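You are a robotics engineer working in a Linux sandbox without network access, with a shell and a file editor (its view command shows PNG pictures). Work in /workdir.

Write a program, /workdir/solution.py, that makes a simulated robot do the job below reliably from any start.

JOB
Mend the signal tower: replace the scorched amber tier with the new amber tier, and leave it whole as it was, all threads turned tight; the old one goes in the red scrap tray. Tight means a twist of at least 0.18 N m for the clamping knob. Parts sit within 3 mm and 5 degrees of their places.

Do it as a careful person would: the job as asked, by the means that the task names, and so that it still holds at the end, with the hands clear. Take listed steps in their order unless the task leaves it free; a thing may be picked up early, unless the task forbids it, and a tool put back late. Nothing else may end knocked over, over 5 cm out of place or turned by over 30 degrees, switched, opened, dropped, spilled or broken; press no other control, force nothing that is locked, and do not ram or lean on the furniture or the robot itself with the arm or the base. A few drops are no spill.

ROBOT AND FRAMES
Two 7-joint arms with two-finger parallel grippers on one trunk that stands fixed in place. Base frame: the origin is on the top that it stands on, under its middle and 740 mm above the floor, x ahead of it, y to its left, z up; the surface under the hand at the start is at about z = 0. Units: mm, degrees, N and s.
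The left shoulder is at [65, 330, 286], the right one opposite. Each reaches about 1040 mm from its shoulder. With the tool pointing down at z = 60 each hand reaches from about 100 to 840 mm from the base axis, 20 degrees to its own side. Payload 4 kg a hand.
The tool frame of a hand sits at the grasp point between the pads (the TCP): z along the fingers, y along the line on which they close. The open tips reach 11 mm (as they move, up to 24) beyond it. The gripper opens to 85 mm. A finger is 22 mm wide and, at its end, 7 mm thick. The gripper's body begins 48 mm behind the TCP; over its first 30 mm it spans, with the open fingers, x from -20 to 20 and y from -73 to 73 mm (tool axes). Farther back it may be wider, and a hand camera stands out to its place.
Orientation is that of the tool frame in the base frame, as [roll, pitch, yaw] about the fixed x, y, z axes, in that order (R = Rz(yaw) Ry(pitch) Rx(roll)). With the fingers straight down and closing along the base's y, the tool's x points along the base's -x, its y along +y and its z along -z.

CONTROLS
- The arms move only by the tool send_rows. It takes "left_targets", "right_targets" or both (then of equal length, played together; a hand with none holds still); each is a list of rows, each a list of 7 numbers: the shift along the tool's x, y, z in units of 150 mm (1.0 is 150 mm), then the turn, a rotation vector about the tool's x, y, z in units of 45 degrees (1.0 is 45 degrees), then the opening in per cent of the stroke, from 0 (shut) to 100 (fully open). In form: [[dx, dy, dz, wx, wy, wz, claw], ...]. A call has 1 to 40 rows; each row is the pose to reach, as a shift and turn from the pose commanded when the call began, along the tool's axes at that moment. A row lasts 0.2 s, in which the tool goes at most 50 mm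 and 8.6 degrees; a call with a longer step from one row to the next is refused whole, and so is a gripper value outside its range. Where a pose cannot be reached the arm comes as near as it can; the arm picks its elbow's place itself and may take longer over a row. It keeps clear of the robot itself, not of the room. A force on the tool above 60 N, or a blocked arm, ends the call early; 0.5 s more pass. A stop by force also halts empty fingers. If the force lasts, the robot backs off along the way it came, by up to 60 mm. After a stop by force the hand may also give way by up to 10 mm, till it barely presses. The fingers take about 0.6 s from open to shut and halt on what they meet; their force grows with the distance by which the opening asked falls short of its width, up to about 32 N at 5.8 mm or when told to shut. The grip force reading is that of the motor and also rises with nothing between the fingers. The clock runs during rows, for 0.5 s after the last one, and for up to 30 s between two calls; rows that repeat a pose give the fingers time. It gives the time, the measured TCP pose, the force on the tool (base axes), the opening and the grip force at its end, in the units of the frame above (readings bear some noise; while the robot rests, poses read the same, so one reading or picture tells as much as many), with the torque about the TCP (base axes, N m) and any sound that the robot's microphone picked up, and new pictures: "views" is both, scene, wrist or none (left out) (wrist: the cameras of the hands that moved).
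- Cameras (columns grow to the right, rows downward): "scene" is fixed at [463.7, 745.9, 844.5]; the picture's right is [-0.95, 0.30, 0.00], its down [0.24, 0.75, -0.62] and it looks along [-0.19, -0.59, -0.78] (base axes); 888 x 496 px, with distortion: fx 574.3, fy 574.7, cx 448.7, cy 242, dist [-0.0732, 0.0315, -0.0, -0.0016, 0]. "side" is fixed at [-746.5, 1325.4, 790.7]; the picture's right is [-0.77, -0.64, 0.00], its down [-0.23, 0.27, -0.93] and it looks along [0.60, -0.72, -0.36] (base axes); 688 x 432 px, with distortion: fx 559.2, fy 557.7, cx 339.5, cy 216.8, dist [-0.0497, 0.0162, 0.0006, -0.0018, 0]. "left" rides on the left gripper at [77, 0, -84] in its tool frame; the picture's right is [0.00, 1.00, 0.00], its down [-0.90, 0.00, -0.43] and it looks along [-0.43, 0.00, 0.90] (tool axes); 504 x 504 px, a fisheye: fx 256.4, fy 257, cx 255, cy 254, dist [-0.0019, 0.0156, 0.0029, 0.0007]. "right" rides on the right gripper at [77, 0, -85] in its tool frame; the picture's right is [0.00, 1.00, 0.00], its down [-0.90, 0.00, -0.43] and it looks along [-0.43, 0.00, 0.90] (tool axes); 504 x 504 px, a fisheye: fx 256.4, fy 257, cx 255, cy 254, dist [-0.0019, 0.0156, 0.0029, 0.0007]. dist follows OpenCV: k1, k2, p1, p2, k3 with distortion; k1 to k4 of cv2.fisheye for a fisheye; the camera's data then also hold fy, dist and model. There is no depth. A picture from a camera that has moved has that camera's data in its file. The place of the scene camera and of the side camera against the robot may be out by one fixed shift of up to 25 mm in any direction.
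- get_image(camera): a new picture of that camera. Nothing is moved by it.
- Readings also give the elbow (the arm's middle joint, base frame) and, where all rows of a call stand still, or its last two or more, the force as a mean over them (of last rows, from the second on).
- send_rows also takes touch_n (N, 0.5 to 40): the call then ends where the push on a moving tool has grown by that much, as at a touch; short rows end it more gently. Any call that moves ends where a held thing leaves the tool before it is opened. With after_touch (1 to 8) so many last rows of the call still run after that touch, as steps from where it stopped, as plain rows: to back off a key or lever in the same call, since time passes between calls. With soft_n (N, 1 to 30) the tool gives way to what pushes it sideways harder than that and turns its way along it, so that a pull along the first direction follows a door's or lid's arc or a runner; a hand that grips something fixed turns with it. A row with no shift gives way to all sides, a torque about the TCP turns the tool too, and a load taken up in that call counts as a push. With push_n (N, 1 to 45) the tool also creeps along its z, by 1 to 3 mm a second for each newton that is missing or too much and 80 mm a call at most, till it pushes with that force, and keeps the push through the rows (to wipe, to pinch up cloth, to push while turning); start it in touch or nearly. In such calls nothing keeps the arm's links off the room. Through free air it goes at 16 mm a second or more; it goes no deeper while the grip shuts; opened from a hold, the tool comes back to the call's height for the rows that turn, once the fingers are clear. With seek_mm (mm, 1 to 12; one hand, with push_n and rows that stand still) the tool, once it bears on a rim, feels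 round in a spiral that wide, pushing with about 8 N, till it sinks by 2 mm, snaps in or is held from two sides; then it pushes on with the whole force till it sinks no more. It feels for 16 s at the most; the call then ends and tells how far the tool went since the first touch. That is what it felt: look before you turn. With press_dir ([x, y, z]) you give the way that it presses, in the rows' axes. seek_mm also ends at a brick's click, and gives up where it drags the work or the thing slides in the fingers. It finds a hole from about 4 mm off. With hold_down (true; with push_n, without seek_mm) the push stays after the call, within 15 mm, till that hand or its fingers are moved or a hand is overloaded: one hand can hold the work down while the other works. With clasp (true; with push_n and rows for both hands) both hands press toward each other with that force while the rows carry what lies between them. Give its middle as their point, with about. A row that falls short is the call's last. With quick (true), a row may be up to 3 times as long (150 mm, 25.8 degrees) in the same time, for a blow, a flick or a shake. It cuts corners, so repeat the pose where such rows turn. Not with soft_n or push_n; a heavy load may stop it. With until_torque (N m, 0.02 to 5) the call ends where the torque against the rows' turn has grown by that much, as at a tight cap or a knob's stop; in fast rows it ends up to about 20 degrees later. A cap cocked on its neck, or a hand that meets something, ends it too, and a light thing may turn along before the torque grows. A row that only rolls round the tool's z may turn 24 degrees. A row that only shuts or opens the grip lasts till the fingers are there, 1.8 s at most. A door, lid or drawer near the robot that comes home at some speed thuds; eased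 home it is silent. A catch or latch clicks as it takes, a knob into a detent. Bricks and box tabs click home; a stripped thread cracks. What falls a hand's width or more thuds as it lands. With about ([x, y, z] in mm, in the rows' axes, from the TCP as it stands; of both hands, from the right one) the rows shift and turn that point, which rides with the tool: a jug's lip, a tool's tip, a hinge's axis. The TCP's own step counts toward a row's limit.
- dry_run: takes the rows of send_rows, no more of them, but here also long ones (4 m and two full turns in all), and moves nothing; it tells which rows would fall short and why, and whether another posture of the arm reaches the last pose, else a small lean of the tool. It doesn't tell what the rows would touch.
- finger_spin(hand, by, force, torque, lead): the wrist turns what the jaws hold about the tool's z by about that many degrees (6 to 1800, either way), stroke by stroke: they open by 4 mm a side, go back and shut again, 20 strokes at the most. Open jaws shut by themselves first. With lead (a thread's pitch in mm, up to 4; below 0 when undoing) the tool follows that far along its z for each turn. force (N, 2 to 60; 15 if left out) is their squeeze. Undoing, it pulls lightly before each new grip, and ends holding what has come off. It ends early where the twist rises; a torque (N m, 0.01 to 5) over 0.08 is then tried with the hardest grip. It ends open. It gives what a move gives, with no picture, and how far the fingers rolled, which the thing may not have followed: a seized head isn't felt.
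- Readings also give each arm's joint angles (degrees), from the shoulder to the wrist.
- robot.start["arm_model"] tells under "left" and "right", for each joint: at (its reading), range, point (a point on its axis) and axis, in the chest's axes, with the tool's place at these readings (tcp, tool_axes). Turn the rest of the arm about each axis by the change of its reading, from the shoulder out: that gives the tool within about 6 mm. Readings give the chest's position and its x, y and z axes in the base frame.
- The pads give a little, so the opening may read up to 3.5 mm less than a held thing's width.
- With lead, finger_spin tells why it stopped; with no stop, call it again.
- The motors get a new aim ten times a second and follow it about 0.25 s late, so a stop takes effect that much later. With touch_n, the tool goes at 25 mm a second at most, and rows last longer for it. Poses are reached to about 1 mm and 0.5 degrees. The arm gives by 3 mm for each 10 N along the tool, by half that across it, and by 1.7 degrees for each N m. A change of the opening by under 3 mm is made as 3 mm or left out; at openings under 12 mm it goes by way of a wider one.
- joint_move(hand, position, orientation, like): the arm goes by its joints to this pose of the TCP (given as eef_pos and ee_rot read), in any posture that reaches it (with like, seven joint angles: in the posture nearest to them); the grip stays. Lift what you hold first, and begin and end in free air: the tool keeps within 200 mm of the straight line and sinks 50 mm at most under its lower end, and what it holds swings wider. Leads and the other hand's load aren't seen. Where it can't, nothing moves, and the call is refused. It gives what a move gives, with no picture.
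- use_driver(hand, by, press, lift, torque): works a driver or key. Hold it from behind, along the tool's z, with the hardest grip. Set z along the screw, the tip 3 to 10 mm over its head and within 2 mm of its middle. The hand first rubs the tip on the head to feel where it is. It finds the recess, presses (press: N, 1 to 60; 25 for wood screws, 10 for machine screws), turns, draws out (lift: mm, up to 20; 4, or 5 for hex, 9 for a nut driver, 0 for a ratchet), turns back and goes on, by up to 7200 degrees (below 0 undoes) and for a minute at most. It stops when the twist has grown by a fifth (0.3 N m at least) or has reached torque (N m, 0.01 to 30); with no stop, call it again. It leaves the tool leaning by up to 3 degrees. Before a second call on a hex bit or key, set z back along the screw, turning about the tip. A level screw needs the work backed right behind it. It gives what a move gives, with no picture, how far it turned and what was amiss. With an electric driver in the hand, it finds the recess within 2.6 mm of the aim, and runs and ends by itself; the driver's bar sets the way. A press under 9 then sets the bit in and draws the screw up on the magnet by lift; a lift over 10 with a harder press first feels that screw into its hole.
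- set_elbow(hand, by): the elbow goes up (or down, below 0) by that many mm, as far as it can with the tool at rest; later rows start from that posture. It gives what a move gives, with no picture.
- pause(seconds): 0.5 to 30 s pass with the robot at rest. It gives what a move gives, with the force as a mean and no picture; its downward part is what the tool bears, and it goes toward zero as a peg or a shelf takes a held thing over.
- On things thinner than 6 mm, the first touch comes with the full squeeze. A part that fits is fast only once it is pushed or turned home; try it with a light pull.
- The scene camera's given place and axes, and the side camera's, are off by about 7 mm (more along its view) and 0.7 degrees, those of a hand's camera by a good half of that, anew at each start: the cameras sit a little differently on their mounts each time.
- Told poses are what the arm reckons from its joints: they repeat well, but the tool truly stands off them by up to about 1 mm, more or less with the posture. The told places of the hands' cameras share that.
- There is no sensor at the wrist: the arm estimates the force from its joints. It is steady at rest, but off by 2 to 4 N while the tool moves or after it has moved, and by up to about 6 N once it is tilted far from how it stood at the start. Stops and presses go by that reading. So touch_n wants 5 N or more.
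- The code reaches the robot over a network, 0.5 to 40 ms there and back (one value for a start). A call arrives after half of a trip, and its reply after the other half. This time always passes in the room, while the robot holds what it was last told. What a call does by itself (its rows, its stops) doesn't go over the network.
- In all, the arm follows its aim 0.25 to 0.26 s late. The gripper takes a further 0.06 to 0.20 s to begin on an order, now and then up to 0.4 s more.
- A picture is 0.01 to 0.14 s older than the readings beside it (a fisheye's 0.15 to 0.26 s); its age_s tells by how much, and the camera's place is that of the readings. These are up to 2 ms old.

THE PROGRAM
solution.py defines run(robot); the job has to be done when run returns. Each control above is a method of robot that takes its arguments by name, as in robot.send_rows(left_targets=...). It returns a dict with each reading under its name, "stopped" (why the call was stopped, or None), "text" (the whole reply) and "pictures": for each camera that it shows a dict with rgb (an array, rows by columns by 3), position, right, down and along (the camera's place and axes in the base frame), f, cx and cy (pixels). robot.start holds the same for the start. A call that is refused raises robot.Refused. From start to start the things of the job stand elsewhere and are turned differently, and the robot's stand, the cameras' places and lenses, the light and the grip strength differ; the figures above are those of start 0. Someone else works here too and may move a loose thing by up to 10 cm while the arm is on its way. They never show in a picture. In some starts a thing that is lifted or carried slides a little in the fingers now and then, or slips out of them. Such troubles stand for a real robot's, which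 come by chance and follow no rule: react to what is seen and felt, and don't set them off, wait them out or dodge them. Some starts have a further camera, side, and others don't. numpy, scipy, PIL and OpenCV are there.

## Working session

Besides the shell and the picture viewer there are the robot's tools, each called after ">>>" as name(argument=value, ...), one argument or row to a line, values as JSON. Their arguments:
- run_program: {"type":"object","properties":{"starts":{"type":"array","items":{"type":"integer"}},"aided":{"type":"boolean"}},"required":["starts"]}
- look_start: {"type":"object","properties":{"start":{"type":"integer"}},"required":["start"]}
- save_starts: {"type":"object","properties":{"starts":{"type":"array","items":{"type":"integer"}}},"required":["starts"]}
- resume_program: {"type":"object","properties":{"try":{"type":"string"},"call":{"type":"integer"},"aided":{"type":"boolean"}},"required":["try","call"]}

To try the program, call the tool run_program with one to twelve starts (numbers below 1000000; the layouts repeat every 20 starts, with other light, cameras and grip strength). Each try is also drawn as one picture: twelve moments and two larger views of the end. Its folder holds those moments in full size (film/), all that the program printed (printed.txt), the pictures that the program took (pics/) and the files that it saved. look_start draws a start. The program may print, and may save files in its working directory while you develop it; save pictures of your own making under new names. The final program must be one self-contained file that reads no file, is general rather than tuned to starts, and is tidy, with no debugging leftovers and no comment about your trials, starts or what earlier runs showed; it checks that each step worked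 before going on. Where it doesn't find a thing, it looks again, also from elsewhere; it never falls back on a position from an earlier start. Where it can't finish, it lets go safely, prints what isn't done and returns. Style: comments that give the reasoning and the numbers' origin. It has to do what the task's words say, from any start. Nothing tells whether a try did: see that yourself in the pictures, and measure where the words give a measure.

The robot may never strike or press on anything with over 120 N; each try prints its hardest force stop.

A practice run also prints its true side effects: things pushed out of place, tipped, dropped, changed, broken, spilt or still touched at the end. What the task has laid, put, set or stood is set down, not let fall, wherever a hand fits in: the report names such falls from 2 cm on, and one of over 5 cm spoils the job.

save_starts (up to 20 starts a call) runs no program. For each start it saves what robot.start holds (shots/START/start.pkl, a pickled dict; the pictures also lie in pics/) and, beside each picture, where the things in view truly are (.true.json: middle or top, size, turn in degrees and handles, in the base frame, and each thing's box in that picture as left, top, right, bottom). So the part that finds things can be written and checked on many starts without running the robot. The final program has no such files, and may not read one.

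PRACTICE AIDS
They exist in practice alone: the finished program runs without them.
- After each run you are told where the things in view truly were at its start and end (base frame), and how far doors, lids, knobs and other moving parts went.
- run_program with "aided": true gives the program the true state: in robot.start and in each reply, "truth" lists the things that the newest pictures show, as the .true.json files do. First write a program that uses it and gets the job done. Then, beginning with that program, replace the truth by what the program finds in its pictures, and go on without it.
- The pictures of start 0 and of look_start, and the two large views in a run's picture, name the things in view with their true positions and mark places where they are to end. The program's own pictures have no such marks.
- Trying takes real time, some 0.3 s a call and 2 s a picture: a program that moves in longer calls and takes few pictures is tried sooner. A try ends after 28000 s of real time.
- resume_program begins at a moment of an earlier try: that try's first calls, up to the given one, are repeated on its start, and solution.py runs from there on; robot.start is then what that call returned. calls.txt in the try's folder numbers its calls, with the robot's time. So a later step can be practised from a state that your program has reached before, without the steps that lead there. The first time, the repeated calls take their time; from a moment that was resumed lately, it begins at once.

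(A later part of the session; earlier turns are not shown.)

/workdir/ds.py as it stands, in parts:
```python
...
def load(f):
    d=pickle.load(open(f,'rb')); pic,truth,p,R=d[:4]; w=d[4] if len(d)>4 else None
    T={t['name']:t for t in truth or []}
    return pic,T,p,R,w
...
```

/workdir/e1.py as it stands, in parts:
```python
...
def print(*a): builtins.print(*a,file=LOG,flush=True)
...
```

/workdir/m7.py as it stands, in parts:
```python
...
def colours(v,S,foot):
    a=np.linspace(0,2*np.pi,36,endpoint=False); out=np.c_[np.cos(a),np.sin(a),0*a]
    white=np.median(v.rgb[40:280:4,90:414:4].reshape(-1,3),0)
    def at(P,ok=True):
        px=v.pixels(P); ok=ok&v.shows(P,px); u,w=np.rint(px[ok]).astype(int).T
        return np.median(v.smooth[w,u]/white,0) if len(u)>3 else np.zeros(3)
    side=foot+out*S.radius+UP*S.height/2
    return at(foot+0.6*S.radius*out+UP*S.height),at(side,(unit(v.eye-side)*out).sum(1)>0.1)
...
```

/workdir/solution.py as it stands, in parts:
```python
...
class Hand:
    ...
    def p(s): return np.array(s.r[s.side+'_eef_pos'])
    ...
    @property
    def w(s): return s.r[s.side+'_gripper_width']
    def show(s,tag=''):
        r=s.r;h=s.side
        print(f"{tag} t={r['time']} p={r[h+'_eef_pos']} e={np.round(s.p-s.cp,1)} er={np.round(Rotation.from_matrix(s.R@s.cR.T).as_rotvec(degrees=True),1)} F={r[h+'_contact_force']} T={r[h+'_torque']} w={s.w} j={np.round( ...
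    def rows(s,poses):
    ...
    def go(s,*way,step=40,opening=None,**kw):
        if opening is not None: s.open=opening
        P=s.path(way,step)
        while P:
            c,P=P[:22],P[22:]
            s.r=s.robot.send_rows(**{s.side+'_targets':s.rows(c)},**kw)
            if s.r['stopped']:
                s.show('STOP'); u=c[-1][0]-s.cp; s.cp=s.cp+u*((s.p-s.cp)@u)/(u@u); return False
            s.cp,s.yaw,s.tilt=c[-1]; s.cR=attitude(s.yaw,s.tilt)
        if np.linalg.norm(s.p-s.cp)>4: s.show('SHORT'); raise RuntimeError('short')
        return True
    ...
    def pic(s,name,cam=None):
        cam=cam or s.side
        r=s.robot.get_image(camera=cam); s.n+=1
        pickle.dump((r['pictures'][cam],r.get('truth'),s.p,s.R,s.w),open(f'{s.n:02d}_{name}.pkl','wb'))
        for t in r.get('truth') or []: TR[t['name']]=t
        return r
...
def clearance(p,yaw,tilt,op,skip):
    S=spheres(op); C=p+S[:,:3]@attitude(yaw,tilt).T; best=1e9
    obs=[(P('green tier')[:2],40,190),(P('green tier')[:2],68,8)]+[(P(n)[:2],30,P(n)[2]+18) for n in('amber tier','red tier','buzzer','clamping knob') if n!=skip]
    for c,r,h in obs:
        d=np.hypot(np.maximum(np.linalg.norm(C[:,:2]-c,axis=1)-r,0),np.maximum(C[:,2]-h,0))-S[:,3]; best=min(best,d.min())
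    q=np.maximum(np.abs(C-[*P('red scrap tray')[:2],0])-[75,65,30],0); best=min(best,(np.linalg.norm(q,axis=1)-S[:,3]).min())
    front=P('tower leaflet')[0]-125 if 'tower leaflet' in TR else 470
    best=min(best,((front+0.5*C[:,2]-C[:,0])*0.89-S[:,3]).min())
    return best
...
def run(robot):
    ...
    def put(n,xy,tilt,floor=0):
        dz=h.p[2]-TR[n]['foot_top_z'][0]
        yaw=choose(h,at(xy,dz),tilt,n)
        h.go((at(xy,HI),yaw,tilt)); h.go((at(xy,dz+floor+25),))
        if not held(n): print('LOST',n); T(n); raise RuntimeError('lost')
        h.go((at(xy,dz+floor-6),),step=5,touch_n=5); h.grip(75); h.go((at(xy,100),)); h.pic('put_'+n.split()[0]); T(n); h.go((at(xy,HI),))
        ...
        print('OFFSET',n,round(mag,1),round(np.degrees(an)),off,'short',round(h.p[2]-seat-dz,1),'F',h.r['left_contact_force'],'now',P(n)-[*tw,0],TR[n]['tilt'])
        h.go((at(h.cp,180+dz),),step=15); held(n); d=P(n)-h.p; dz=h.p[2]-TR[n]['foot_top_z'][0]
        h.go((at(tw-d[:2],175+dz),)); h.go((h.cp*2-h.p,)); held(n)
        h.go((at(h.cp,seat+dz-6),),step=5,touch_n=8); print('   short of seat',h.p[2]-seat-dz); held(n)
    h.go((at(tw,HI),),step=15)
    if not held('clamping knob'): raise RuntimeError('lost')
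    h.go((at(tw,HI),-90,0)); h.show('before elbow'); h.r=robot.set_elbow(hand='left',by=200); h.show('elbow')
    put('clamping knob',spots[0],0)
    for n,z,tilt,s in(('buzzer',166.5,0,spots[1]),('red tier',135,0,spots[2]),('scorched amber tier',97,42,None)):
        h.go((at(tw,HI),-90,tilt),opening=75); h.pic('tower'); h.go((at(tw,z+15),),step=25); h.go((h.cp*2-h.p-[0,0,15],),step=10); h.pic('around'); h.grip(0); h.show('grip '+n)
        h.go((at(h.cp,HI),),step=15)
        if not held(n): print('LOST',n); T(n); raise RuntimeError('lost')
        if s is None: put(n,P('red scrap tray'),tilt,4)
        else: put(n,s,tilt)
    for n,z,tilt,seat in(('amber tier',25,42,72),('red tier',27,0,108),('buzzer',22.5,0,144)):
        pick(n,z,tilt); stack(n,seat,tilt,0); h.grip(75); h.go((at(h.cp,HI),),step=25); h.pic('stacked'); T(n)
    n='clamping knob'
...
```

```bash
cd /workdir && python3 - <<'E'
import pickle,json,numpy as np
for s in range(0,20,2):
    d=pickle.load(open(f'shots/{s}/start.pkl','rb'))
    T={t['name']:t for t in json.load(open(f'shots/{s}/pics/000_scene.true.json'))['things']}
    print(s,d['chest position'],d['arm_model']['left']['joints'][1]['point'] if 'joints' in d['arm_model']['left'] else '',d['left_eef_pos'],d['left_ee_rot'],d['right_eef_pos'],d['right_ee_rot'],T.get('amber tier',{}).get('foot_top_z'),T.get('red scrap tray',{}).get('yaw'))
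print(str(d['arm_model']['left'])[:600])
E
grep -n "finger_spin\|get_image" runs/008_start2007/calls.txt | head -5; grep -h "TORQUE" runs/008_start2007/log.txt | head -2; grep -h -A1 "^spin" runs/008_start2007/log.txt | cut -c1-260
```

```text
0 [-0.2, -0.2, 285.8]  [262.2, 269.7, 465.1] [-179.9, 0.0, -180.0] [373.0, 49.5, 464.1] [179.9, 0.1, 179.9] [0.0, 36.0] -90.0
2 [-0.1, -0.1, 285.8]  [387.0, 493.3, 360.2] [-180.0, 0.0, -180.0] [452.0, 83.4, 339.1] [180.0, -0.2, -179.9] [0.0, 36.0] -90.0
4 [0.1, 0.1, 285.6]  [364.7, 453.5, 380.2] [180.0, -0.1, -180.0] [457.1, 47.4, 388.4] [-179.9, 0.0, -180.0] [0.0, 36.0] -90.0
6 [-0.1, -0.0, 285.9]  [349.9, 511.7, 431.3] [-180.0, 0.0, -180.0] [376.0, 11.7, 339.8] [180.0, 0.0, 180.0] [0.0, 36.0] -90.0
8 [-0.0, -0.0, 285.6]  [317.9, 440.1, 454.6] [-179.9, -0.1, -179.9] [455.5, 63.7, 389.6] [-180.0, 0.0, -180.0] [0.0, 36.0] -90.0
10 [0.0, -0.1, 285.8]  [399.5, 560.4, 375.5] [-180.0, -0.1, -179.8] [376.2, 6.2, 399.9] [180.0, 0.0, 180.0] [0.0, 36.0] -90.0
12 [-0.1, -0.0, 285.9]  [349.9, 485.6, 443.8] [180.0, 0.0, 180.0] [372.7, 51.0, 452.0] [179.9, 0.0, -180.0] [0.0, 36.0] -90.0
14 [0.1, 0.1, 285.9]  [320.2, 439.1, 468.0] [179.9, 0.0, 180.0] [376.4, 8.9, 439.8] [179.9, 0.0, -180.0] [0.0, 36.0] -90.0
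16 [0.1, -0.1, 285.9]  [392.2, 489.1, 416.1] [-180.0, 0.0, -180.0] [375.5, 4.5, 340.1] [-180.0, 0.0, -179.9] [0.0, 36.0] -90.0
18 [-0.1, 0.1, 285.6]  [319.4, 330.8, 431.7] [180.0, 0.0, 180.0] [369.0, 73.6, 369.5] [-180.0, 0.0, -180.0] [0.0, 36.0] -90.0
{'at': [101.31, -32.34, 52.87, 91.53, 26.57, 107.49, 135.36], 'range': [[-175.0, 175.0], [-126.0, 126.0], [-175.0, 175.0], [2.0, 145.0], [-175.0, 175.0], [-117.0, 117.0], [-175.0, 175.0]], 'point': [[60.0, 330.0, -128.3], [65.3, 328.9, 0.0], [93.6, 438.1, 177.8], [111.0, 545.0, 358.3], [247.9, 401.8, 423.6], [319.7, 330.7, 455.4], [319.5, 330.6, 287.9]], 'axis': [[0.0, 0.0, -1.0], [0.9806, -0.1961, 0.0], [0.1049, 0.5246, 0.8449], [0.724, 0.5421, -0.4265], [0.6787, -0.6702, 0.3003], [0.7026, 0.7116, 0.0001], [-0.0001, 0.0002, -1.0]], 'slides': [False, False, False, False, False, False, False], 
3:3 7.9 s get_image
5:5 9.4 s get_image
7:7 12.3 s get_image
9:9 15.3 s get_image
13:13 96.0 s finger_spin
TORQUE 0.25 -35.0 ['fingers rolled: 0.0', 'strokes: 2', 'stopped: the twist at the wrist rose to the torque asked for']
TORQUE 0.35 -38.0 ['fingers rolled: 1.0', 'strokes: 2', 'stopped: the twist at the wrist rose to the torque asked for']
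spin t=96.0 p=[365.6, 180.0, 190.3] e=[ 0.4 -0.3  3.2] er=[ -0.2  -0.4 159.6] F=[1.1, -1.3, -0.1] T=[0.0, -0.02, -0.02] w=47.4 j=[  40   13   16  116   -4   51 -161] 
-880.0 6
spin t=166.6 p=[365.6, 180.2, 192.9] e=[ 0.4 -0.1  5.8] er=[  1.1   0.5 159.8] F=[1.2, 0.3, 0.3] T=[-0.12, 0.09, -0.09] w=47.4 j=[  39   13   16  115   -5   53 -160] 
-720.0 5
spin t=236.3 p=[365.6, 180.1, 201.1] e=[ 0.4 -0.2 14. ] er=[  1.    0.6 160.2] F=[0.8, -0.5, -1.3] T=[-0.24, 0.06, 0.09] w=32.0 j=[  38   12   16  114   -5   54 -160] it has come off its thread and is still held
-720.0 5
--
spin t=458.6 p=[365.8, 179.8, 190.3] e=[-0.1 -0.1 -2.7] er=[-0.4 -0.5 50.1] F=[1.5, 0.3, 0.1] T=[-0.16, 0.13, -0.05] w=46.7 j=[-17  22 -56 115  23  54 169] 
1030.0 6
--
spin t=520.6 p=[365.2, 180.6, 188.2] e=[-0.7  0.7 -4.8] er=[-0.3 -0.7  9.9] F=[2.1, -0.3, 1.1] T=[-0.24, 0.17, 0.04] w=46.7 j=[-28  50 -94 115  52  77 176] 
760.0 5
--
spin t=574.4 p=[365.4, 179.8, 186.5] e=[-0.5 -0.1 -6.5] er=[-4.000e-01 -1.000e-01  1.575e+02] F=[1.0, 0.3, 0.6] T=[-0.27, 0.12, 0.04] w=46.7 j=[-15  22 -54 115  22  54  63] the twist at the wrist rose to the torque asked for
431.0 5
```

```bash
cd /workdir && cat > sol.py <<'E'
"""Mend the signal tower: swap the scorched amber tier for the new one.

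The tower is a stack on a fixed threaded rod, clamped by a knob. The left hand
unscrews the knob, parks knob, buzzer and red tier on the table, sets the
scorched tier into the scrap tray, threads the new tier and the parked parts
back on and tightens the knob. It is guided by its own camera: every part is a
turned shape, so its edges are circles of known size that can be fitted to a
picture. Each part is looked for again after every move, and the move is
repeated until the part is seen where it belongs.

Units are mm, degrees, N and N m; places are in the base frame. The "foot" of a
part is the middle of its underside.
"""
import cv2
import numpy as np
from scipy.optimize import least_squares
from scipy.spatial.transform import Rotation

UP = np.array([0.0, 0.0, 1.0])
SHOULDER = np.array([60.0, 330.0, 286.0])   # left shoulder, from the arm model
UPPER_ARM, FOREARM, WRIST = 421.0, 314.0, 309.5   # link lengths, the same source

# Sizes of the work, measured in the hand camera's pictures.
ROD_TIP = 167.0
PLATE_RADIUS = 72.0                 # half the diagonal of the tower's square plate
TRAY_HALF = np.array([75.0, 65.0])  # half the tray's outer length and width
TRAY_WALL, TRAY_RIM, TRAY_FLOOR = 6.0, 30.0, 4.0

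CARRY = 225.0       # TCP height at which a held part passes 30 mm over the rod
HIGH = 380.0        # TCP height from which the camera takes in the whole work area
HOME_YAW = -90.0    # leaves the last joint room to turn either way at the tower
TIGHT = 0.4         # twice the twist asked for, as the wrist only estimates it
TRIES = 10          # for each move of a part

# Places that the hand looks from when it seeks something; between them they
# show all of the table that the left arm reaches.
LOOKOUTS = [(340, 170), (340, 300), (340, 20), (400, 440), (200, -80), (460, -100)]

# The table as a grid of 5 mm cells.
CELL = 5.0
CELLS = np.stack(np.meshgrid(np.arange(-50, 751, CELL), np.arange(-350, 801, CELL), 0.0,
                             indexing='ij'), -1)[:, :, 0]


class Trouble(Exception):
    """A step went wrong in a way that another try may put right."""


class OutOfReach(Trouble):
    """The arm did not get to a pose, or would not."""


class Unfinished(Exception):
    """The job cannot go on."""


def unit(v):
    return v / (np.linalg.norm(v, axis=-1, keepdims=True) + 1e-9)


def turn(rotvec):
    return Rotation.from_rotvec(rotvec, degrees=True).as_matrix()


def at(place, z):
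    return np.array([place[0], place[1], z], float)


def apart(a, b):
    """Distance between places as seen from above."""
    return np.linalg.norm(np.asarray(a)[..., :2] - np.asarray(b)[..., :2], axis=-1)


def attitude(yaw, lean):
    """Tool axes with the fingers down and the wrist leaning toward the direction yaw."""
    return Rotation.from_euler('ZY', [yaw, lean], degrees=True).as_matrix() * [-1, 1, -1]


def bearing(place):
    return np.degrees(np.arctan2(place[1] - SHOULDER[1], place[0] - SHOULDER[0]))


def ring(count):
    angles = np.arange(count) * 2 * np.pi / count
    return np.c_[np.cos(angles), np.sin(angles), np.zeros(count)]


# ---------------------------------------------------------------- the parts

DARK, MID, BRIGHT = -1, 0, 1    # tone of a face, against the table's grey


class Shape:
    """A turned shape, as points along its circular edges.

    The profile runs from the middle of the underside round to the middle of
    the top, as (radius, height, tone of the face that follows).
    """

    def __init__(self, profile, least_likeness, least_support):
        corners = np.array(profile, float)
        self.radius, self.height = corners[:, :2].max(0)
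        self.least_likeness, self.least_support = least_likeness, least_support
        slopes = unit(np.diff(corners[:, :2], axis=0))
        points, tangents, normals, tones = [], [], [], []
        for i in range(1, len(corners) - 1):
            radius, height = corners[i, :2]
            for out in ring(max(12, int(48 * radius / self.radius))):
                points.append(radius * out + height * UP)
                tangents.append(np.cross(UP, out))
                normals.append([out * rise - UP * run for run, rise in slopes[i - 1:i + 1]])
                tones.append(corners[i - 1:i + 1, 2])
        self.points, self.tangents, self.normals, self.tones = map(
            np.array, (points, tangents, normals, tones))


# A tier has a coloured wall between two black bands and a black top with two
# gold contact rings. The buzzer is grey, with a bevel and a dark bore. Of the
# black knob only the head shows from above. The two limits are what a match
# has to score; fewer edges show on the plain grey and the plain black part.
TIER = Shape([(0, 0, DARK), (27.8, 0.6, DARK), (27.8, 4, MID), (27.8, 31.6, DARK),
              (27.85, 35.7, DARK), (21.15, 35.7, BRIGHT), (19, 35.7, DARK),
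              (14.1, 35.7, BRIGHT), (12, 35.7, DARK), (0, 35.7, DARK)], 0.6, 0.5)
BUZZER = Shape([(0, 0, MID), (28, 0, MID), (28, 13, MID), (26.2, 15.8, MID),
                (5.25, 15.8, DARK), (0, 12, DARK)], 0.4, 0.38)
KNOB = Shape([(0, 11.3, DARK), (16, 11.3, DARK), (16, 22, DARK), (14.2, 25, DARK),
              (0, 25, DARK)], 0.45, 0.3)


class Part:
    """A loose part of the tower.

    seat is the height of its foot on the tower, and hold the height of the TCP
    over its foot in the grip: as low as the fingertips, which reach 20 to 24 mm
    beyond the TCP, can go without meeting what it stands on.
    """

    def __init__(self, name, shape, colour, seat, hold, lean=0.0):
        self.name, self.shape, self.colour = name, shape, colour
        self.seat, self.hold, self.lean = seat, hold, lean
        self.foot = None    # where it was last seen or put


# ---------------------------------------------------------------- seeing

class View:
    """One picture of the hand camera, and what can be measured in it."""

    def __init__(self, picture, hand, mount):
        self.told_eye = np.array(picture['position'])
        self.told_axes = np.c_[picture['right'], picture['down'], picture['along']]
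        self.focal = np.array([picture['f'], picture['fy']])
        self.centre = np.array([picture['cx'], picture['cy']])
        self.bend = [*picture['dist'][::-1], 1]
        self.tool, self.tool_axes, self.gap = hand.place, hand.axes, hand.width
        self.set_mount(mount)

        rgb = picture['rgb'].astype(np.float32)
        self.size = np.array(rgb.shape[1::-1])
        self.rgb = cv2.GaussianBlur(rgb, (0, 0), 0.7)
        # Most of the picture above the fingers is table, which serves as grey.
        self.grey = np.median(rgb[40:280, 90:-90].reshape(-1, 3), 0)
        # Gradients of the logarithm are the same in light and in shade.
        soft = cv2.GaussianBlur(np.log(rgb + 20), (0, 0), 1.0)
        gx, gy = (cv2.Sobel(soft, -1, dx, 1 - dx, scale=1 / 8) for dx in (1, 0))
        xx, yy, xy = (cv2.GaussianBlur(a.mean(2), (0, 0), 0.8) for a in (gx * gx, gy * gy, gx * gy))
        self.rough = cv2.dilate(np.sqrt(xx + yy), np.ones((3, 3)))
        # The direction of each edge as a doubled angle; it fades to nothing
        # under 2 % a pixel, which is the level of grain and soft shadows.
        self.grain = np.dstack([xx - yy, 2 * xy]) / (xx + yy + 0.02 ** 2)[..., None]

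    def set_mount(self, mount):
        """Correct the told camera pose by a shift and a turn in its own axes."""
        self.eye = self.told_eye + self.told_axes @ mount[:3]
        self.axes = self.told_axes @ turn(mount[3:])

    def pixels(self, points):
        """Project through the fisheye lens."""
        local = (points - self.eye) @ self.axes
        off_axis = np.hypot(local[..., 0], local[..., 1]) + 1e-9
        angle = np.arctan2(off_axis, local[..., 2])
        scale = angle * np.polyval(self.bend, angle ** 2) / off_axis
        return local[..., :2] * scale[..., None] * self.focal + self.centre

    def shows(self, points, pixels):
        """Which points lie in the lens's circle and off the gripper's image."""
        seen = (np.all((pixels > 5) & (pixels < self.size - 6), -1)
                & (np.linalg.norm(pixels - self.centre, axis=-1) < 0.52 * self.size[0]))
        eye = (self.eye - self.tool) @ self.tool_axes
        ray = (points - self.eye) @ self.tool_axes
        tip = np.interp(self.gap, [32, 56, 85], [24, 20, 11])
        for face in (12, -12):      # the two flat faces of the 22 mm wide fingers
            share = (face - eye[0]) / np.minimum(ray[..., 0], -1e-6)
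            y, z = eye[1] + share * ray[..., 1], eye[2] + share * ray[..., 2]
            seen &= (z > tip + 2) | ((np.abs(y) < self.gap / 2 - 2) & (z > -42))
        return seen

    def lookup(self, image, pixels):
        index = np.clip(np.rint(pixels), 0, self.size - 1).astype(int)
        return image[index[..., 1], index[..., 0]]

    def sample(self, image, points):
        """An image's values at these points, and which of them are in view."""
        pixels = self.pixels(points)
        return self.lookup(image, pixels), self.shows(points, pixels)

    def outline(self, shape, foot, stride=1):
        """The edge points of an upright shape in the picture: pixel, direction
        across the edge, sign of the change of tone that way, and visibility."""
        points = foot[..., None, :] + shape.points[::stride]
        facing = np.einsum('...ik,ijk->...ij', unit(self.eye - points), shape.normals[::stride]) > 0.08
        pixels = self.pixels(points)
        along = unit(self.pixels(points + 0.5 * shape.tangents[::stride]) - pixels)
        tones = facing * shape.tones[::stride]      # past a hidden face lies the table
        return (pixels, along[..., ::-1] * [1, -1], np.sign(tones[..., 1] - tones[..., 0]),
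                facing.any(-1) & self.shows(points, pixels))

    def likeness(self, shape, feet):
        """For each foot, how well the picture's edges run along the shape's (-1 to 1)."""
        scores = []
        for batch in np.array_split(feet, len(feet) // 2000 + 1):
            pixels, across, _, seen = self.outline(shape, batch, stride=2)
            nx, ny = across[..., 0], across[..., 1]
            grain = self.lookup(self.grain, pixels)
            agree = grain[..., 0] * (nx * nx - ny * ny) + grain[..., 1] * 2 * nx * ny
            scores.append((agree * seen).sum(-1) / np.maximum(seen.sum(-1), 0.3 * seen.shape[-1]))
        return np.concatenate(scores)

    def edges(self, shape, foot, reach):
        """Seek each visible edge point within so many pixels across its edge."""
        pixels, across, rise, seen = self.outline(shape, foot)
        steps = np.arange(-reach - 1, reach + 1.01, 0.5)
        lines = (pixels[:, None] + steps[:, None] * across[:, None]).astype(np.float32)
        colour = cv2.remap(self.rgb, lines, None, cv2.INTER_CUBIC)
        change = colour[:, 2:] - colour[:, :-2]
        # Where the tones tell which side is brighter, only that sign counts;
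        # red and green carry the contrast of gold, amber and red against black.
        strength = np.where(rise[:, None] == 0, np.sqrt((change ** 2).mean(-1)),
                            rise[:, None] * (change @ [0.6, 0.4, 0]))
        before, here, after = strength[:, :-2], strength[:, 1:-1], strength[:, 2:]
        steps = steps[2:-2]
        merit = (((here >= before) & (here > after)) * np.sqrt(np.maximum(here, 0))
                 * np.exp(-0.5 * (steps / reach) ** 2))
        best = np.arange(len(merit)), merit.argmax(1)
        a, b, c = before[best], here[best], after[best]
        weight = np.clip((b - 1.5) / 4, 0, 1) * (merit[best] > 0)   # grain makes about 1.5 levels
        shift = (weight > 0) * (steps[best[1]] + 0.25 * (a - c) / np.minimum(a - 2 * b + c, -1e-6))
        return shape.points[seen], (pixels + shift[:, None] * across)[seen], across[seen], weight[seen]

    def fit(self, shape, foot, free):
        """Pull the shape onto the picture's edges by shifts along the free axes.

        Gives the foot and its support: the share of edge points that are met.
        """
        start = foot
        for reach in (4, 3, 2, 2):
            points, found, across, weight = self.edges(shape, foot, reach)

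            def misfit(place):
                return ((self.pixels(place + points) - found) * across).sum(-1)

            for _ in range(3):
                error = misfit(foot)
                slope = np.stack([(misfit(foot + 0.01 * axis) - error) / 0.01 for axis in free], 1)
                trusted = slope.T * weight / (1 + (4 * error / reach) ** 2)
                # A weak spring to the start steadies what the edges leave open.
                foot = foot - free.T @ np.linalg.solve(trusted @ slope + 0.1 * np.eye(len(free)),
                                                       trusted @ error + 0.1 * free @ (foot - start))
        return foot, (weight * (np.abs(misfit(foot)) < 0.8)).sum() / max(len(weight), 20)

    def has_colour(self, part, foot):
        """Whether nothing in the picture speaks against this part's colours."""
        shape, out = part.shape, ring(36)
        top, seen = self.sample(self.rgb, foot + 0.6 * shape.radius * out + shape.height * UP)
        if seen.sum() < 8:
            return False
        tone = np.median(top[seen, 2]) / self.grey[2]     # in blue, where gold is dark too
        if part.colour in ('grey', 'black'):
            return (tone > 0.62) == (part.colour == 'grey')
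        points = foot + shape.radius * out + shape.height / 2 * UP
        wall, seen = self.sample(self.rgb, points)
        seen &= (unit(self.eye - points) * out).sum(1) > 0.15
        if seen.sum() < 4:      # seen from straight above
            return True
        red, green, blue = np.median(wall[seen], 0) / self.grey
        # Amber's green lies about halfway between its blue and its red; red's is level with its blue.
        return red > 1.1 * blue and (green - blue > 0.2 * (red - blue)) == (part.colour == 'amber')

    def match(self, part, feet, free):
        """The best of these feet that passes as the part once it is fitted, or None."""
        if not len(feet):
            return None
        scores = self.likeness(part.shape, feet)
        passed = []
        for _ in range(4):
            best = scores.argmax()
            if scores[best] < part.shape.least_likeness:
                break
            foot, support = self.fit(part.shape, feet[best], free)
            if support > part.shape.least_support and self.has_colour(part, foot):
                passed.append((scores[best] + support, tuple(foot)))
            scores[apart(feet, feet[best]) < 15] = -1
        return np.array(max(passed)[1]) if passed else None


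ANY_WAY, LEVEL = np.eye(3), np.eye(3)[:2]   # the axes along which a fit may shift


def around(place, x, y, z, step):
    """A grid of places within these distances of a place."""
    spans = [np.arange(-(span // step), span // step + 1) * step for span in (x, y, z)]
    return place + np.stack(np.meshgrid(*spans), -1).reshape(-1, 3)


class Tray:
    """The scrap tray: a red rectangle on the table."""

    def __init__(self, middle, angle):
        self.middle, self.angle = middle, angle

    def outside(self, places):
        """How far places lie outside its outline (below 0: inside)."""
        local = ((places - self.middle) @ turn(self.angle * UP))[..., :2]
        return (np.abs(local) - TRAY_HALF).max(-1)

    @staticmethod
    def seen_in(view):
        # Only cells of its footprint look red both at table and at rim height.
        red, seen = True, True
        for z in (0, TRAY_RIM):
            colour, shown = view.sample(view.rgb, CELLS + z * UP)
            colour = colour / view.grey
            red, seen = red & (colour[..., 0] > 1.5 * colour[..., 1:].max(-1)), seen & shown
        votes = np.where(seen, np.where(red, 1, -0.5), 0).astype(np.float32)
        patch = CELLS[:49, :49]
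        best = (0.5, None)      # half of it has to show; a tier in it hides a sixth
        for angle in range(0, 180, 6):
            distance = Tray(patch[24, 24], angle).outside(patch)
            inside, border = distance < 0, (distance > 5) & (distance < 20)
            score = cv2.filter2D(votes, -1, (inside / inside.sum()).astype(np.float32),
                                 borderType=cv2.BORDER_CONSTANT)
            score -= cv2.filter2D(np.maximum(votes, 0), -1, (border / border.sum()).astype(np.float32),
                                  borderType=cv2.BORDER_CONSTANT)
            if score.max() > best[0]:
                best = score.max(), Tray(CELLS.reshape(-1, 3)[score.argmax()], angle)
        return best[1]


# ---------------------------------------------------------------- moving

class Hand:
    """One hand, moved by place, yaw and lean.

    Rows are reckoned from the measured pose, so that a short last move takes
    out the millimetre by which a long one may miss.
    """

    def __init__(self, robot, side):
        self.robot, self.side, self.reply = robot, side, robot.start
        self.yaw, self.lean, self.opening = 0.0, 0.0, 85.0
        self.load = None    # the part that it holds

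    @property
    def place(self):
        return np.array(self.reply[self.side + '_eef_pos'])

    @property
    def axes(self):
        return Rotation.from_euler('xyz', self.reply[self.side + '_ee_rot'], degrees=True).as_matrix()

    @property
    def width(self):
        return self.reply[self.side + '_gripper_width']

    def pose(self):
        """Measured place, yaw and lean; the yaw counts on past half turns."""
        axes = self.axes
        yaw = np.degrees(np.arctan2(-axes[0, 1], axes[1, 1]))
        yaw += 360 * np.round((self.yaw - yaw) / 360)
        return np.r_[self.place, yaw, np.degrees(np.arctan2(axes[2, 0], -axes[2, 2]))]

    def note(self, reply):
        """Take in a reply's readings and check that the load is still there."""
        self.reply = reply
        if self.load and self.width < 2 * self.load.shape.radius - 10:
            self.load = None
            raise Trouble('it is not between the fingers')
        return reply['stopped']

    def path(self, goals, step):
        """Poses through these goals, step mm and at most step / 5.3 degrees apart."""
        poses = [self.pose()]
        for goal in goals:
            change = goal - poses[-1]
            count = max(np.linalg.norm(change[:3]) / step, np.linalg.norm(change[3:]) / max(7.5, step / 5.3))
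            poses.extend(np.linspace(poses[-1], goal, int(count) + 2)[1:])
        return poses[1:]

    def rows(self, poses):
        place, axes = self.place, self.axes
        rows = [[*(pose[:3] - place) @ axes / 150,
                 *Rotation.from_matrix(axes.T @ attitude(*pose[3:])).as_rotvec(degrees=True) / 45,
                 100 * self.opening / 85] for pose in poses]
        return {self.side + '_targets': np.array(rows).tolist()}

    def go(self, place, yaw=None, lean=None, step=40, **options):
        """Move in a straight line. Tells whether a touch_n ended the move."""
        goal = np.r_[place, self.yaw if yaw is None else yaw, self.lean if lean is None else lean]
        while True:
            poses = self.path([goal], step)
            stretch = poses[:22]    # less than half a turn
            self.yaw, self.lean = stretch[-1][3:]
            stopped = self.note(self.robot.send_rows(**self.rows(stretch), **options))
            if stopped and 'touch_n' in options:
                return True
            miss = self.pose() - stretch[-1]
            if stopped or np.linalg.norm(miss[:3]) > 6 or np.linalg.norm(miss[3:]) > 3:
                self.yaw, self.lean = self.pose()[3:]
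                raise Trouble(stopped) if stopped else OutOfReach('the arm fell short')
            if len(stretch) == len(poses):
                return False

    def rise(self, z=CARRY):
        if self.place[2] < z - 3:
            self.go(at(self.place, z), step=25)

    def travel(self, place, yaw, lean):
        """Go over everything on the table to a place at carrying height or above."""
        self.rise()
        self.go(place, yaw, lean)

    def reaches(self, place, yaw, lean):
        """Whether the arm can go up, across and down to this pose."""
        goals = [np.r_[at(self.place, max(CARRY, self.place[2])), self.yaw, self.lean],
                 np.r_[at(place, max(CARRY, place[2])), yaw, lean], np.r_[place, yaw, lean]]
        return 'every row is in reach' in self.robot.dry_run(**self.rows(self.path(goals, 90)))['text']

    def grip(self, opening):
        self.opening = opening
        self.note(self.robot.send_rows(**{self.side + '_targets': [[0] * 6 + [100 * opening / 85]]}))

    def release(self):
        self.load = None
        self.grip(min(self.width + 20, 85))

    def spin(self, **options):
        """finger_spin, after which the last joint tells how the wrist is wound."""
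        stopped = self.note(self.robot.finger_spin(hand=self.side, **options))
        self.yaw = bearing(self.place) - 180 - self.reply[self.side + '_joint angles'][6]
        self.yaw, self.opening = self.pose()[3], self.width
        return stopped

    def straighten(self, place):
        """Go high over a place by the joints, into the posture with the elbow
        straight up and the wrist wound for HOME_YAW."""
        self.rise(HIGH - 50)
        place = at(place, HIGH)
        wrist = place + WRIST * UP - SHOULDER
        span = np.linalg.norm(wrist)
        elbow = np.degrees(np.arccos((span ** 2 - UPPER_ARM ** 2 - FOREARM ** 2) / (2 * UPPER_ARM * FOREARM)))
        shoulder = np.degrees(np.arccos(wrist[2] / span) - np.arccos(
            (span ** 2 + UPPER_ARM ** 2 - FOREARM ** 2) / (2 * UPPER_ARM * span)))
        like = [-bearing(place), shoulder, 0, elbow, 0, 180 - shoulder - elbow, bearing(place) - 180 - HOME_YAW]
        reply = self.robot.joint_move(hand=self.side, position=place.tolist(),
                                      orientation=[180, 0, HOME_YAW + 180], like=np.array(like).tolist())
        self.yaw, self.lean = HOME_YAW, 0.0
        self.note(reply)


def hand_spheres(opening):
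    """Balls (x, y, z, radius in the tool frame) that cover the hand: fingertips,
    finger links, gripper body, wrist, and the camera with its bracket."""
    balls = [(0, side * (opening / 2 + out), z, radius) for side in (-1, 1)
             for out, z, radius in ((5, 8, 12), (5, -8, 12), (12, -28, 15))]
    balls += [(0, y, -65, 21) for y in (-53, -26, 0, 26, 53)]
    balls += [(0, 0, z, 46) for z in range(-115, -320, -40)]
    return np.array(balls + [(85, 0, -100, 28), (65, 25, -165, 28), (65, -25, -165, 28)])


# ---------------------------------------------------------------- the job

class Job:
    def __init__(self, robot):
        self.robot = robot
        self.hand = Hand(robot, 'left')
        # Over the amber tier's seat the rod stands too high for the gripper's
        # body, so those tiers are gripped with the hand leaning out of its way.
        # At 42 degrees the camera then looks straight down on them.
        self.knob = Part('clamping knob', KNOB, 'black', seat=160, hold=27)
        self.buzzer = Part('buzzer', BUZZER, 'grey', seat=144, hold=22.5)
        self.red = Part('red tier', TIER, 'red', seat=108, hold=27)
        self.old = Part('scorched amber tier', TIER, 'amber', seat=72, hold=25, lean=42)
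        self.new = Part('new amber tier', TIER, 'amber', seat=72, hold=25, lean=42)
        self.parts = [self.knob, self.buzzer, self.red, self.old, self.new]
        self.mount = np.zeros(6)    # how the hand camera truly sits against its told pose
        self.sightings = []         # of the tower's top, to work out the mount and the rod's place
        self.rod = None
        self.tray = None
        self.bare = np.zeros(CELLS.shape[:2], bool)
        self.tight = False

    # ------------------------------------------------------------ looking

    def look(self):
        # Pictures are up to 0.26 s old, so the arm has to have settled.
        self.robot.pause(seconds=0.5)
        reply = self.robot.get_image(camera=self.hand.side)
        self.hand.note(reply)
        return View(reply['pictures'][self.hand.side], self.hand, self.mount)

    def look_from(self, place, yaw=HOME_YAW, lean=0.0):
        self.hand.travel(place, yaw, lean)
        return self.look()

    def lookouts(self):
        for place in LOOKOUTS:
            if self.hand.reaches(at(place, HIGH), HOME_YAW, 0):
                yield self.look_from(at(place, HIGH))

    def find_tower(self):
        """Find the knob on the buzzer at the same place in two views. The
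        leaflet's drawings of them lie at other heights, so they part between views."""
        views, found = [], []
        feet = around(at((350, 250), self.knob.seat), 250, 350, 0, 3)
        for view in self.lookouts():
            views.append(view)
            scores = (view.likeness(KNOB, feet)
                      + view.likeness(BUZZER, feet + (self.buzzer.seat - self.knob.seat) * UP))
            fresh = []
            for _ in range(6):
                best = scores.argmax()
                if view.has_colour(self.knob, feet[best]):
                    fresh.append((scores[best], feet[best]))
                scores[apart(feet, feet[best]) < 20] = -2
            pairs = [(a + b, *(p + q) / 2) for a, p in found for b, q in fresh if apart(p, q) < 12]
            if pairs and max(pairs)[0] > 2 * (KNOB.least_likeness + BUZZER.least_likeness):
                self.rod = at(max(pairs)[1:], 0)
                return views
            found += fresh
        raise Unfinished('the tower was not found')

    def calibrate(self, view, part, foot):
        """Add a sighting of a seated part, and solve for the camera's mount and
        the rod's place so that all sightings meet at the parts' known heights."""
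        top = foot + part.shape.height * UP
        self.sightings.append((view.told_eye, view.told_axes, (top - view.eye) @ view.axes,
                               part.seat + part.shape.height))

        def misfits(x):
            errors = [x[:3] / 5, x[3:6] / 0.4]      # how far such a camera's mount tends to be off
            for eye, axes, local, height in self.sightings:
                error = x[:3] + turn(x[3:6]) @ local - (at(x[6:], height) - eye) @ axes
                distance, ray = np.linalg.norm(local), unit(local)
                along = error @ ray
                # Bearings are as good as the arm's readings; range comes from size and is worse.
                errors += [(error - along * ray) / (0.3 + 0.002 * distance), [along / (distance / 110) ** 2]]
            return np.concatenate(errors)

        x = least_squares(misfits, np.r_[self.mount, self.rod[:2]], loss='soft_l1', f_scale=2).x
        self.mount, self.rod = x[:6], at(x[6:], 0)
        view.set_mount(self.mount)

    def survey(self):
        """Find tower, tray and new tier, calibrate the camera and map the bare table."""
        views = self.find_tower()
        # Views from three sides fix the camera's offset across the tool, and
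        # the two shifted ones give the parallax for its offset along the view.
        for shift, yaw in ((0, -90), (80, -180), (-80, -180), (0, -270), (0, -200)):
            view = self.look_from(at(self.rod + [0, shift, 0], CARRY), yaw)
            foot = view.match(self.knob, around(at(self.rod, self.knob.seat), 16, 16, 16, 2), ANY_WAY)
            if foot is not None:
                self.calibrate(view, self.knob, foot)
            views.append(view)
        if len(self.sightings) < 3:
            raise Unfinished('the knob was not seen well enough to grip it')
        for part in (self.knob, self.buzzer, self.red, self.old):
            part.foot = at(self.rod, part.seat)

        for view in views:
            view.set_mount(self.mount)
            self.map_table(view)
        more = self.lookouts()
        while self.tray is None or self.new.foot is None:
            view = views.pop() if views else next(more, None)
            if view is None:
                raise Unfinished('the new tier was not found' if self.tray else 'the scrap tray was not found')
            self.map_table(view)
            self.tray = self.tray or Tray.seen_in(view)
            if self.new.foot is None:
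                self.new.foot = self.on_table(view, self.new, self.rod, 450)
        # They stand on bare table; heights() puts them in wherever they are.
        self.bare |= (apart(CELLS, self.new.foot) < 50) | (self.tray.outside(CELLS) < 25)

    def map_table(self, view):
        """The largest stretch without edges in a view is bare table."""
        rough, seen = view.sample(view.rough, CELLS)
        smooth = (seen & (rough < 0.02)).astype(np.uint8)
        count, labels = cv2.connectedComponents(smooth, connectivity=4)
        near = labels[(labels > 0) & (apart(CELLS, self.rod) < 250)]
        if len(near):
            self.bare |= labels == np.bincount(near).argmax()
        self.bare |= apart(CELLS, self.rod) < PLATE_RADIUS + 15

    def clutter(self):
        """For each cell, how deep it lies in what is not known to be bare table."""
        return CELL * cv2.distanceTransform((~self.bare).astype(np.uint8), cv2.DIST_L2, 3)

    def loose(self, besides=None):
        """The parts that are known to stand off the tower."""
        return [part for part in self.parts if part is not besides and part is not self.hand.load
                and part.foot is not None and not self.is_on_rod(part)]

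    def is_on_rod(self, part):
        return apart(part.foot, self.rod) < 10

    def on_rod(self, view, part):
        """The part's foot if it is the top of the tower; a knob may stand 6 mm up its thread."""
        return view.match(part, around(at(self.rod, part.seat + 2), 3, 3, 7.5, 1.5), ANY_WAY)

    def on_table(self, view, part, middle, reach):
        """The part's foot if it stands within reach of that place."""
        feet = around(at(middle, 0), reach, reach, 0, 3 if reach > 20 else 1.5)
        cell = np.rint((feet - CELLS[0, 0])[:, :2] / CELL).astype(int)
        cell = np.clip(cell, 0, np.array(self.bare.shape) - 1)
        # Leave out the leaflet with its drawings of the parts, the tower, the
        # other parts, and what is seen too much from the side to be sure of.
        keep = ((self.clutter()[cell[:, 0], cell[:, 1]] < 40) & (apart(feet, self.rod) > 50)
                & (apart(feet, middle) <= reach) & (unit(view.eye - feet)[:, 2] > 0.6))
        for other in self.loose(besides=part):
            keep &= apart(feet, other.foot) > 38
        feet = feet[keep]
        if self.tray:
            feet[self.tray.outside(feet) < 0, 2] = TRAY_FLOOR
        return view.match(part, feet, LEVEL)

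    def take_stock(self, view):
        """Follow whatever has been moved; what this view hides is taken to be where it was."""
        self.tray = Tray.seen_in(view) or self.tray
        for part in self.loose():
            foot = self.on_table(view, part, part.foot, 120)
            if foot is not None:
                part.foot = foot

    def find(self, part):
        """See where the part is now: first where it should be, then from elsewhere."""
        def views():
            if self.is_on_rod(part):
                yield self.look_from(at(self.rod, CARRY), HOME_YAW, part.lean), 450
            else:
                yield self.look_from(at(part.foot, CARRY), *self.plan_grip(part, part.foot)), 130
            for yaw in (HOME_YAW, HOME_YAW - 150):
                yield self.look_from(at(self.rod, CARRY + 40), yaw), 450
            for view in self.lookouts():
                yield view, 450

        self.hand.opening = 85
        for view, reach in views():
            self.tray = Tray.seen_in(view) or self.tray
            foot = self.on_rod(view, part) if apart(view.tool, self.rod) < 20 else None
            if foot is None:
                foot = self.on_table(view, part, part.foot, reach)
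            elif part is not self.knob:
                self.calibrate(view, part, foot)
            if foot is not None:
                part.foot = foot
                return
        raise Unfinished(f'the {part.name} was not found standing anywhere')

    def in_hand(self, view=None):
        """The held part's foot. It may have slid down or sideways in the fingers."""
        view, part = view or self.look(), self.hand.load
        across = np.cross(view.tool_axes[:, 1], UP)
        shifts = around(np.zeros(3), 12, 1.5, 16.5, 1.5) @ [across, view.tool_axes[:, 1], UP]
        feet = view.tool - (part.hold + 10) * UP + shifts
        return view.fit(part.shape, feet[view.likeness(part.shape, feet).argmax()], ANY_WAY)[0]

    # ------------------------------------------------------------ planning

    def heights(self, besides):
        """How high things stand on each cell. Unknown things are taken to rise
        steeply from their edges: the leaflet leans back, and cables are thin."""
        heights = np.minimum(3 * self.clutter(), 300)
        heights[apart(CELLS, self.rod) < PLATE_RADIUS] = 10
        heights[apart(CELLS, self.rod) < 36] = ROD_TIP
        heights[np.abs(self.tray.outside(CELLS) + TRAY_WALL / 2) < TRAY_WALL] = TRAY_RIM
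        for part in self.loose(besides):
            heights[apart(CELLS, part.foot) < part.shape.radius + 2] = part.foot[2] + part.shape.height
        return heights

    def plan_grip(self, part, foot, leans=None):
        """The yaw and lean that keep the hand clearest of everything round a
        part at this foot. Leaning helps where an upright hand is out of reach."""
        place = foot + part.hold * UP
        heights = self.heights(part)
        near = (heights > 0) & (apart(CELLS, place) < 330)
        cells, heights = CELLS[near], heights[near]
        balls = hand_spheres(2 * part.shape.radius + 20)
        # The last joint's range allows most of one turn, counted from the arm's bearing.
        yaws = [yaw for yaw in range(-450, 90, 10) if -345 < yaw - bearing(place) < -5]
        for lean in leans or [part.lean] + [30] * (part.lean == 0):
            def merit(yaw):
                middles = place + balls[:, :3] @ attitude(yaw, lean).T
                gaps = np.hypot(apart(middles[:, None], cells), np.maximum(middles[:, 2:] - heights, 0))
                return min((gaps - balls[:, 3:]).min(), 20) - abs(yaw - HOME_YAW) / 30

            for yaw in sorted(yaws, key=merit, reverse=True):
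                if self.hand.reaches(place, yaw, lean):
                    return yaw, lean
        raise OutOfReach('no grip is in reach')

    def room(self, besides):
        """For each cell, the distance to the nearest thing on the table."""
        free = (self.heights(besides) == 0) & (self.tray.outside(CELLS) > 0)
        return CELL * cv2.distanceTransform(free.astype(np.uint8), cv2.DIST_L2, 3)

    def free_spot(self, part):
        """A spot near the tower with room for the open hand (75 mm to each side)."""
        room, span = self.room(part), apart(CELLS, SHOULDER)
        merit = np.minimum(room, 75) - 0.15 * apart(CELLS, self.rod) + 0.1 * np.minimum(span, 350)
        # An upright hand gets down to the table only from 290 mm off the shoulder.
        merit[(room < 40) | (span < 300) | (span > 600)] = -np.inf
        if merit.max() == -np.inf:
            raise Unfinished('there is no room to put the parts down')
        return CELLS.reshape(-1, 3)[merit.argmax()].copy()

    # ------------------------------------------------------------ handling

    def take(self, part):
        """Grip the part where it was found and lift it to carrying height."""
        hand = self.hand
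        hand.opening = 2 * part.shape.radius + 20
        if self.is_on_rod(part):
            self.reach_tower(part)
        else:
            self.reach_table(part)
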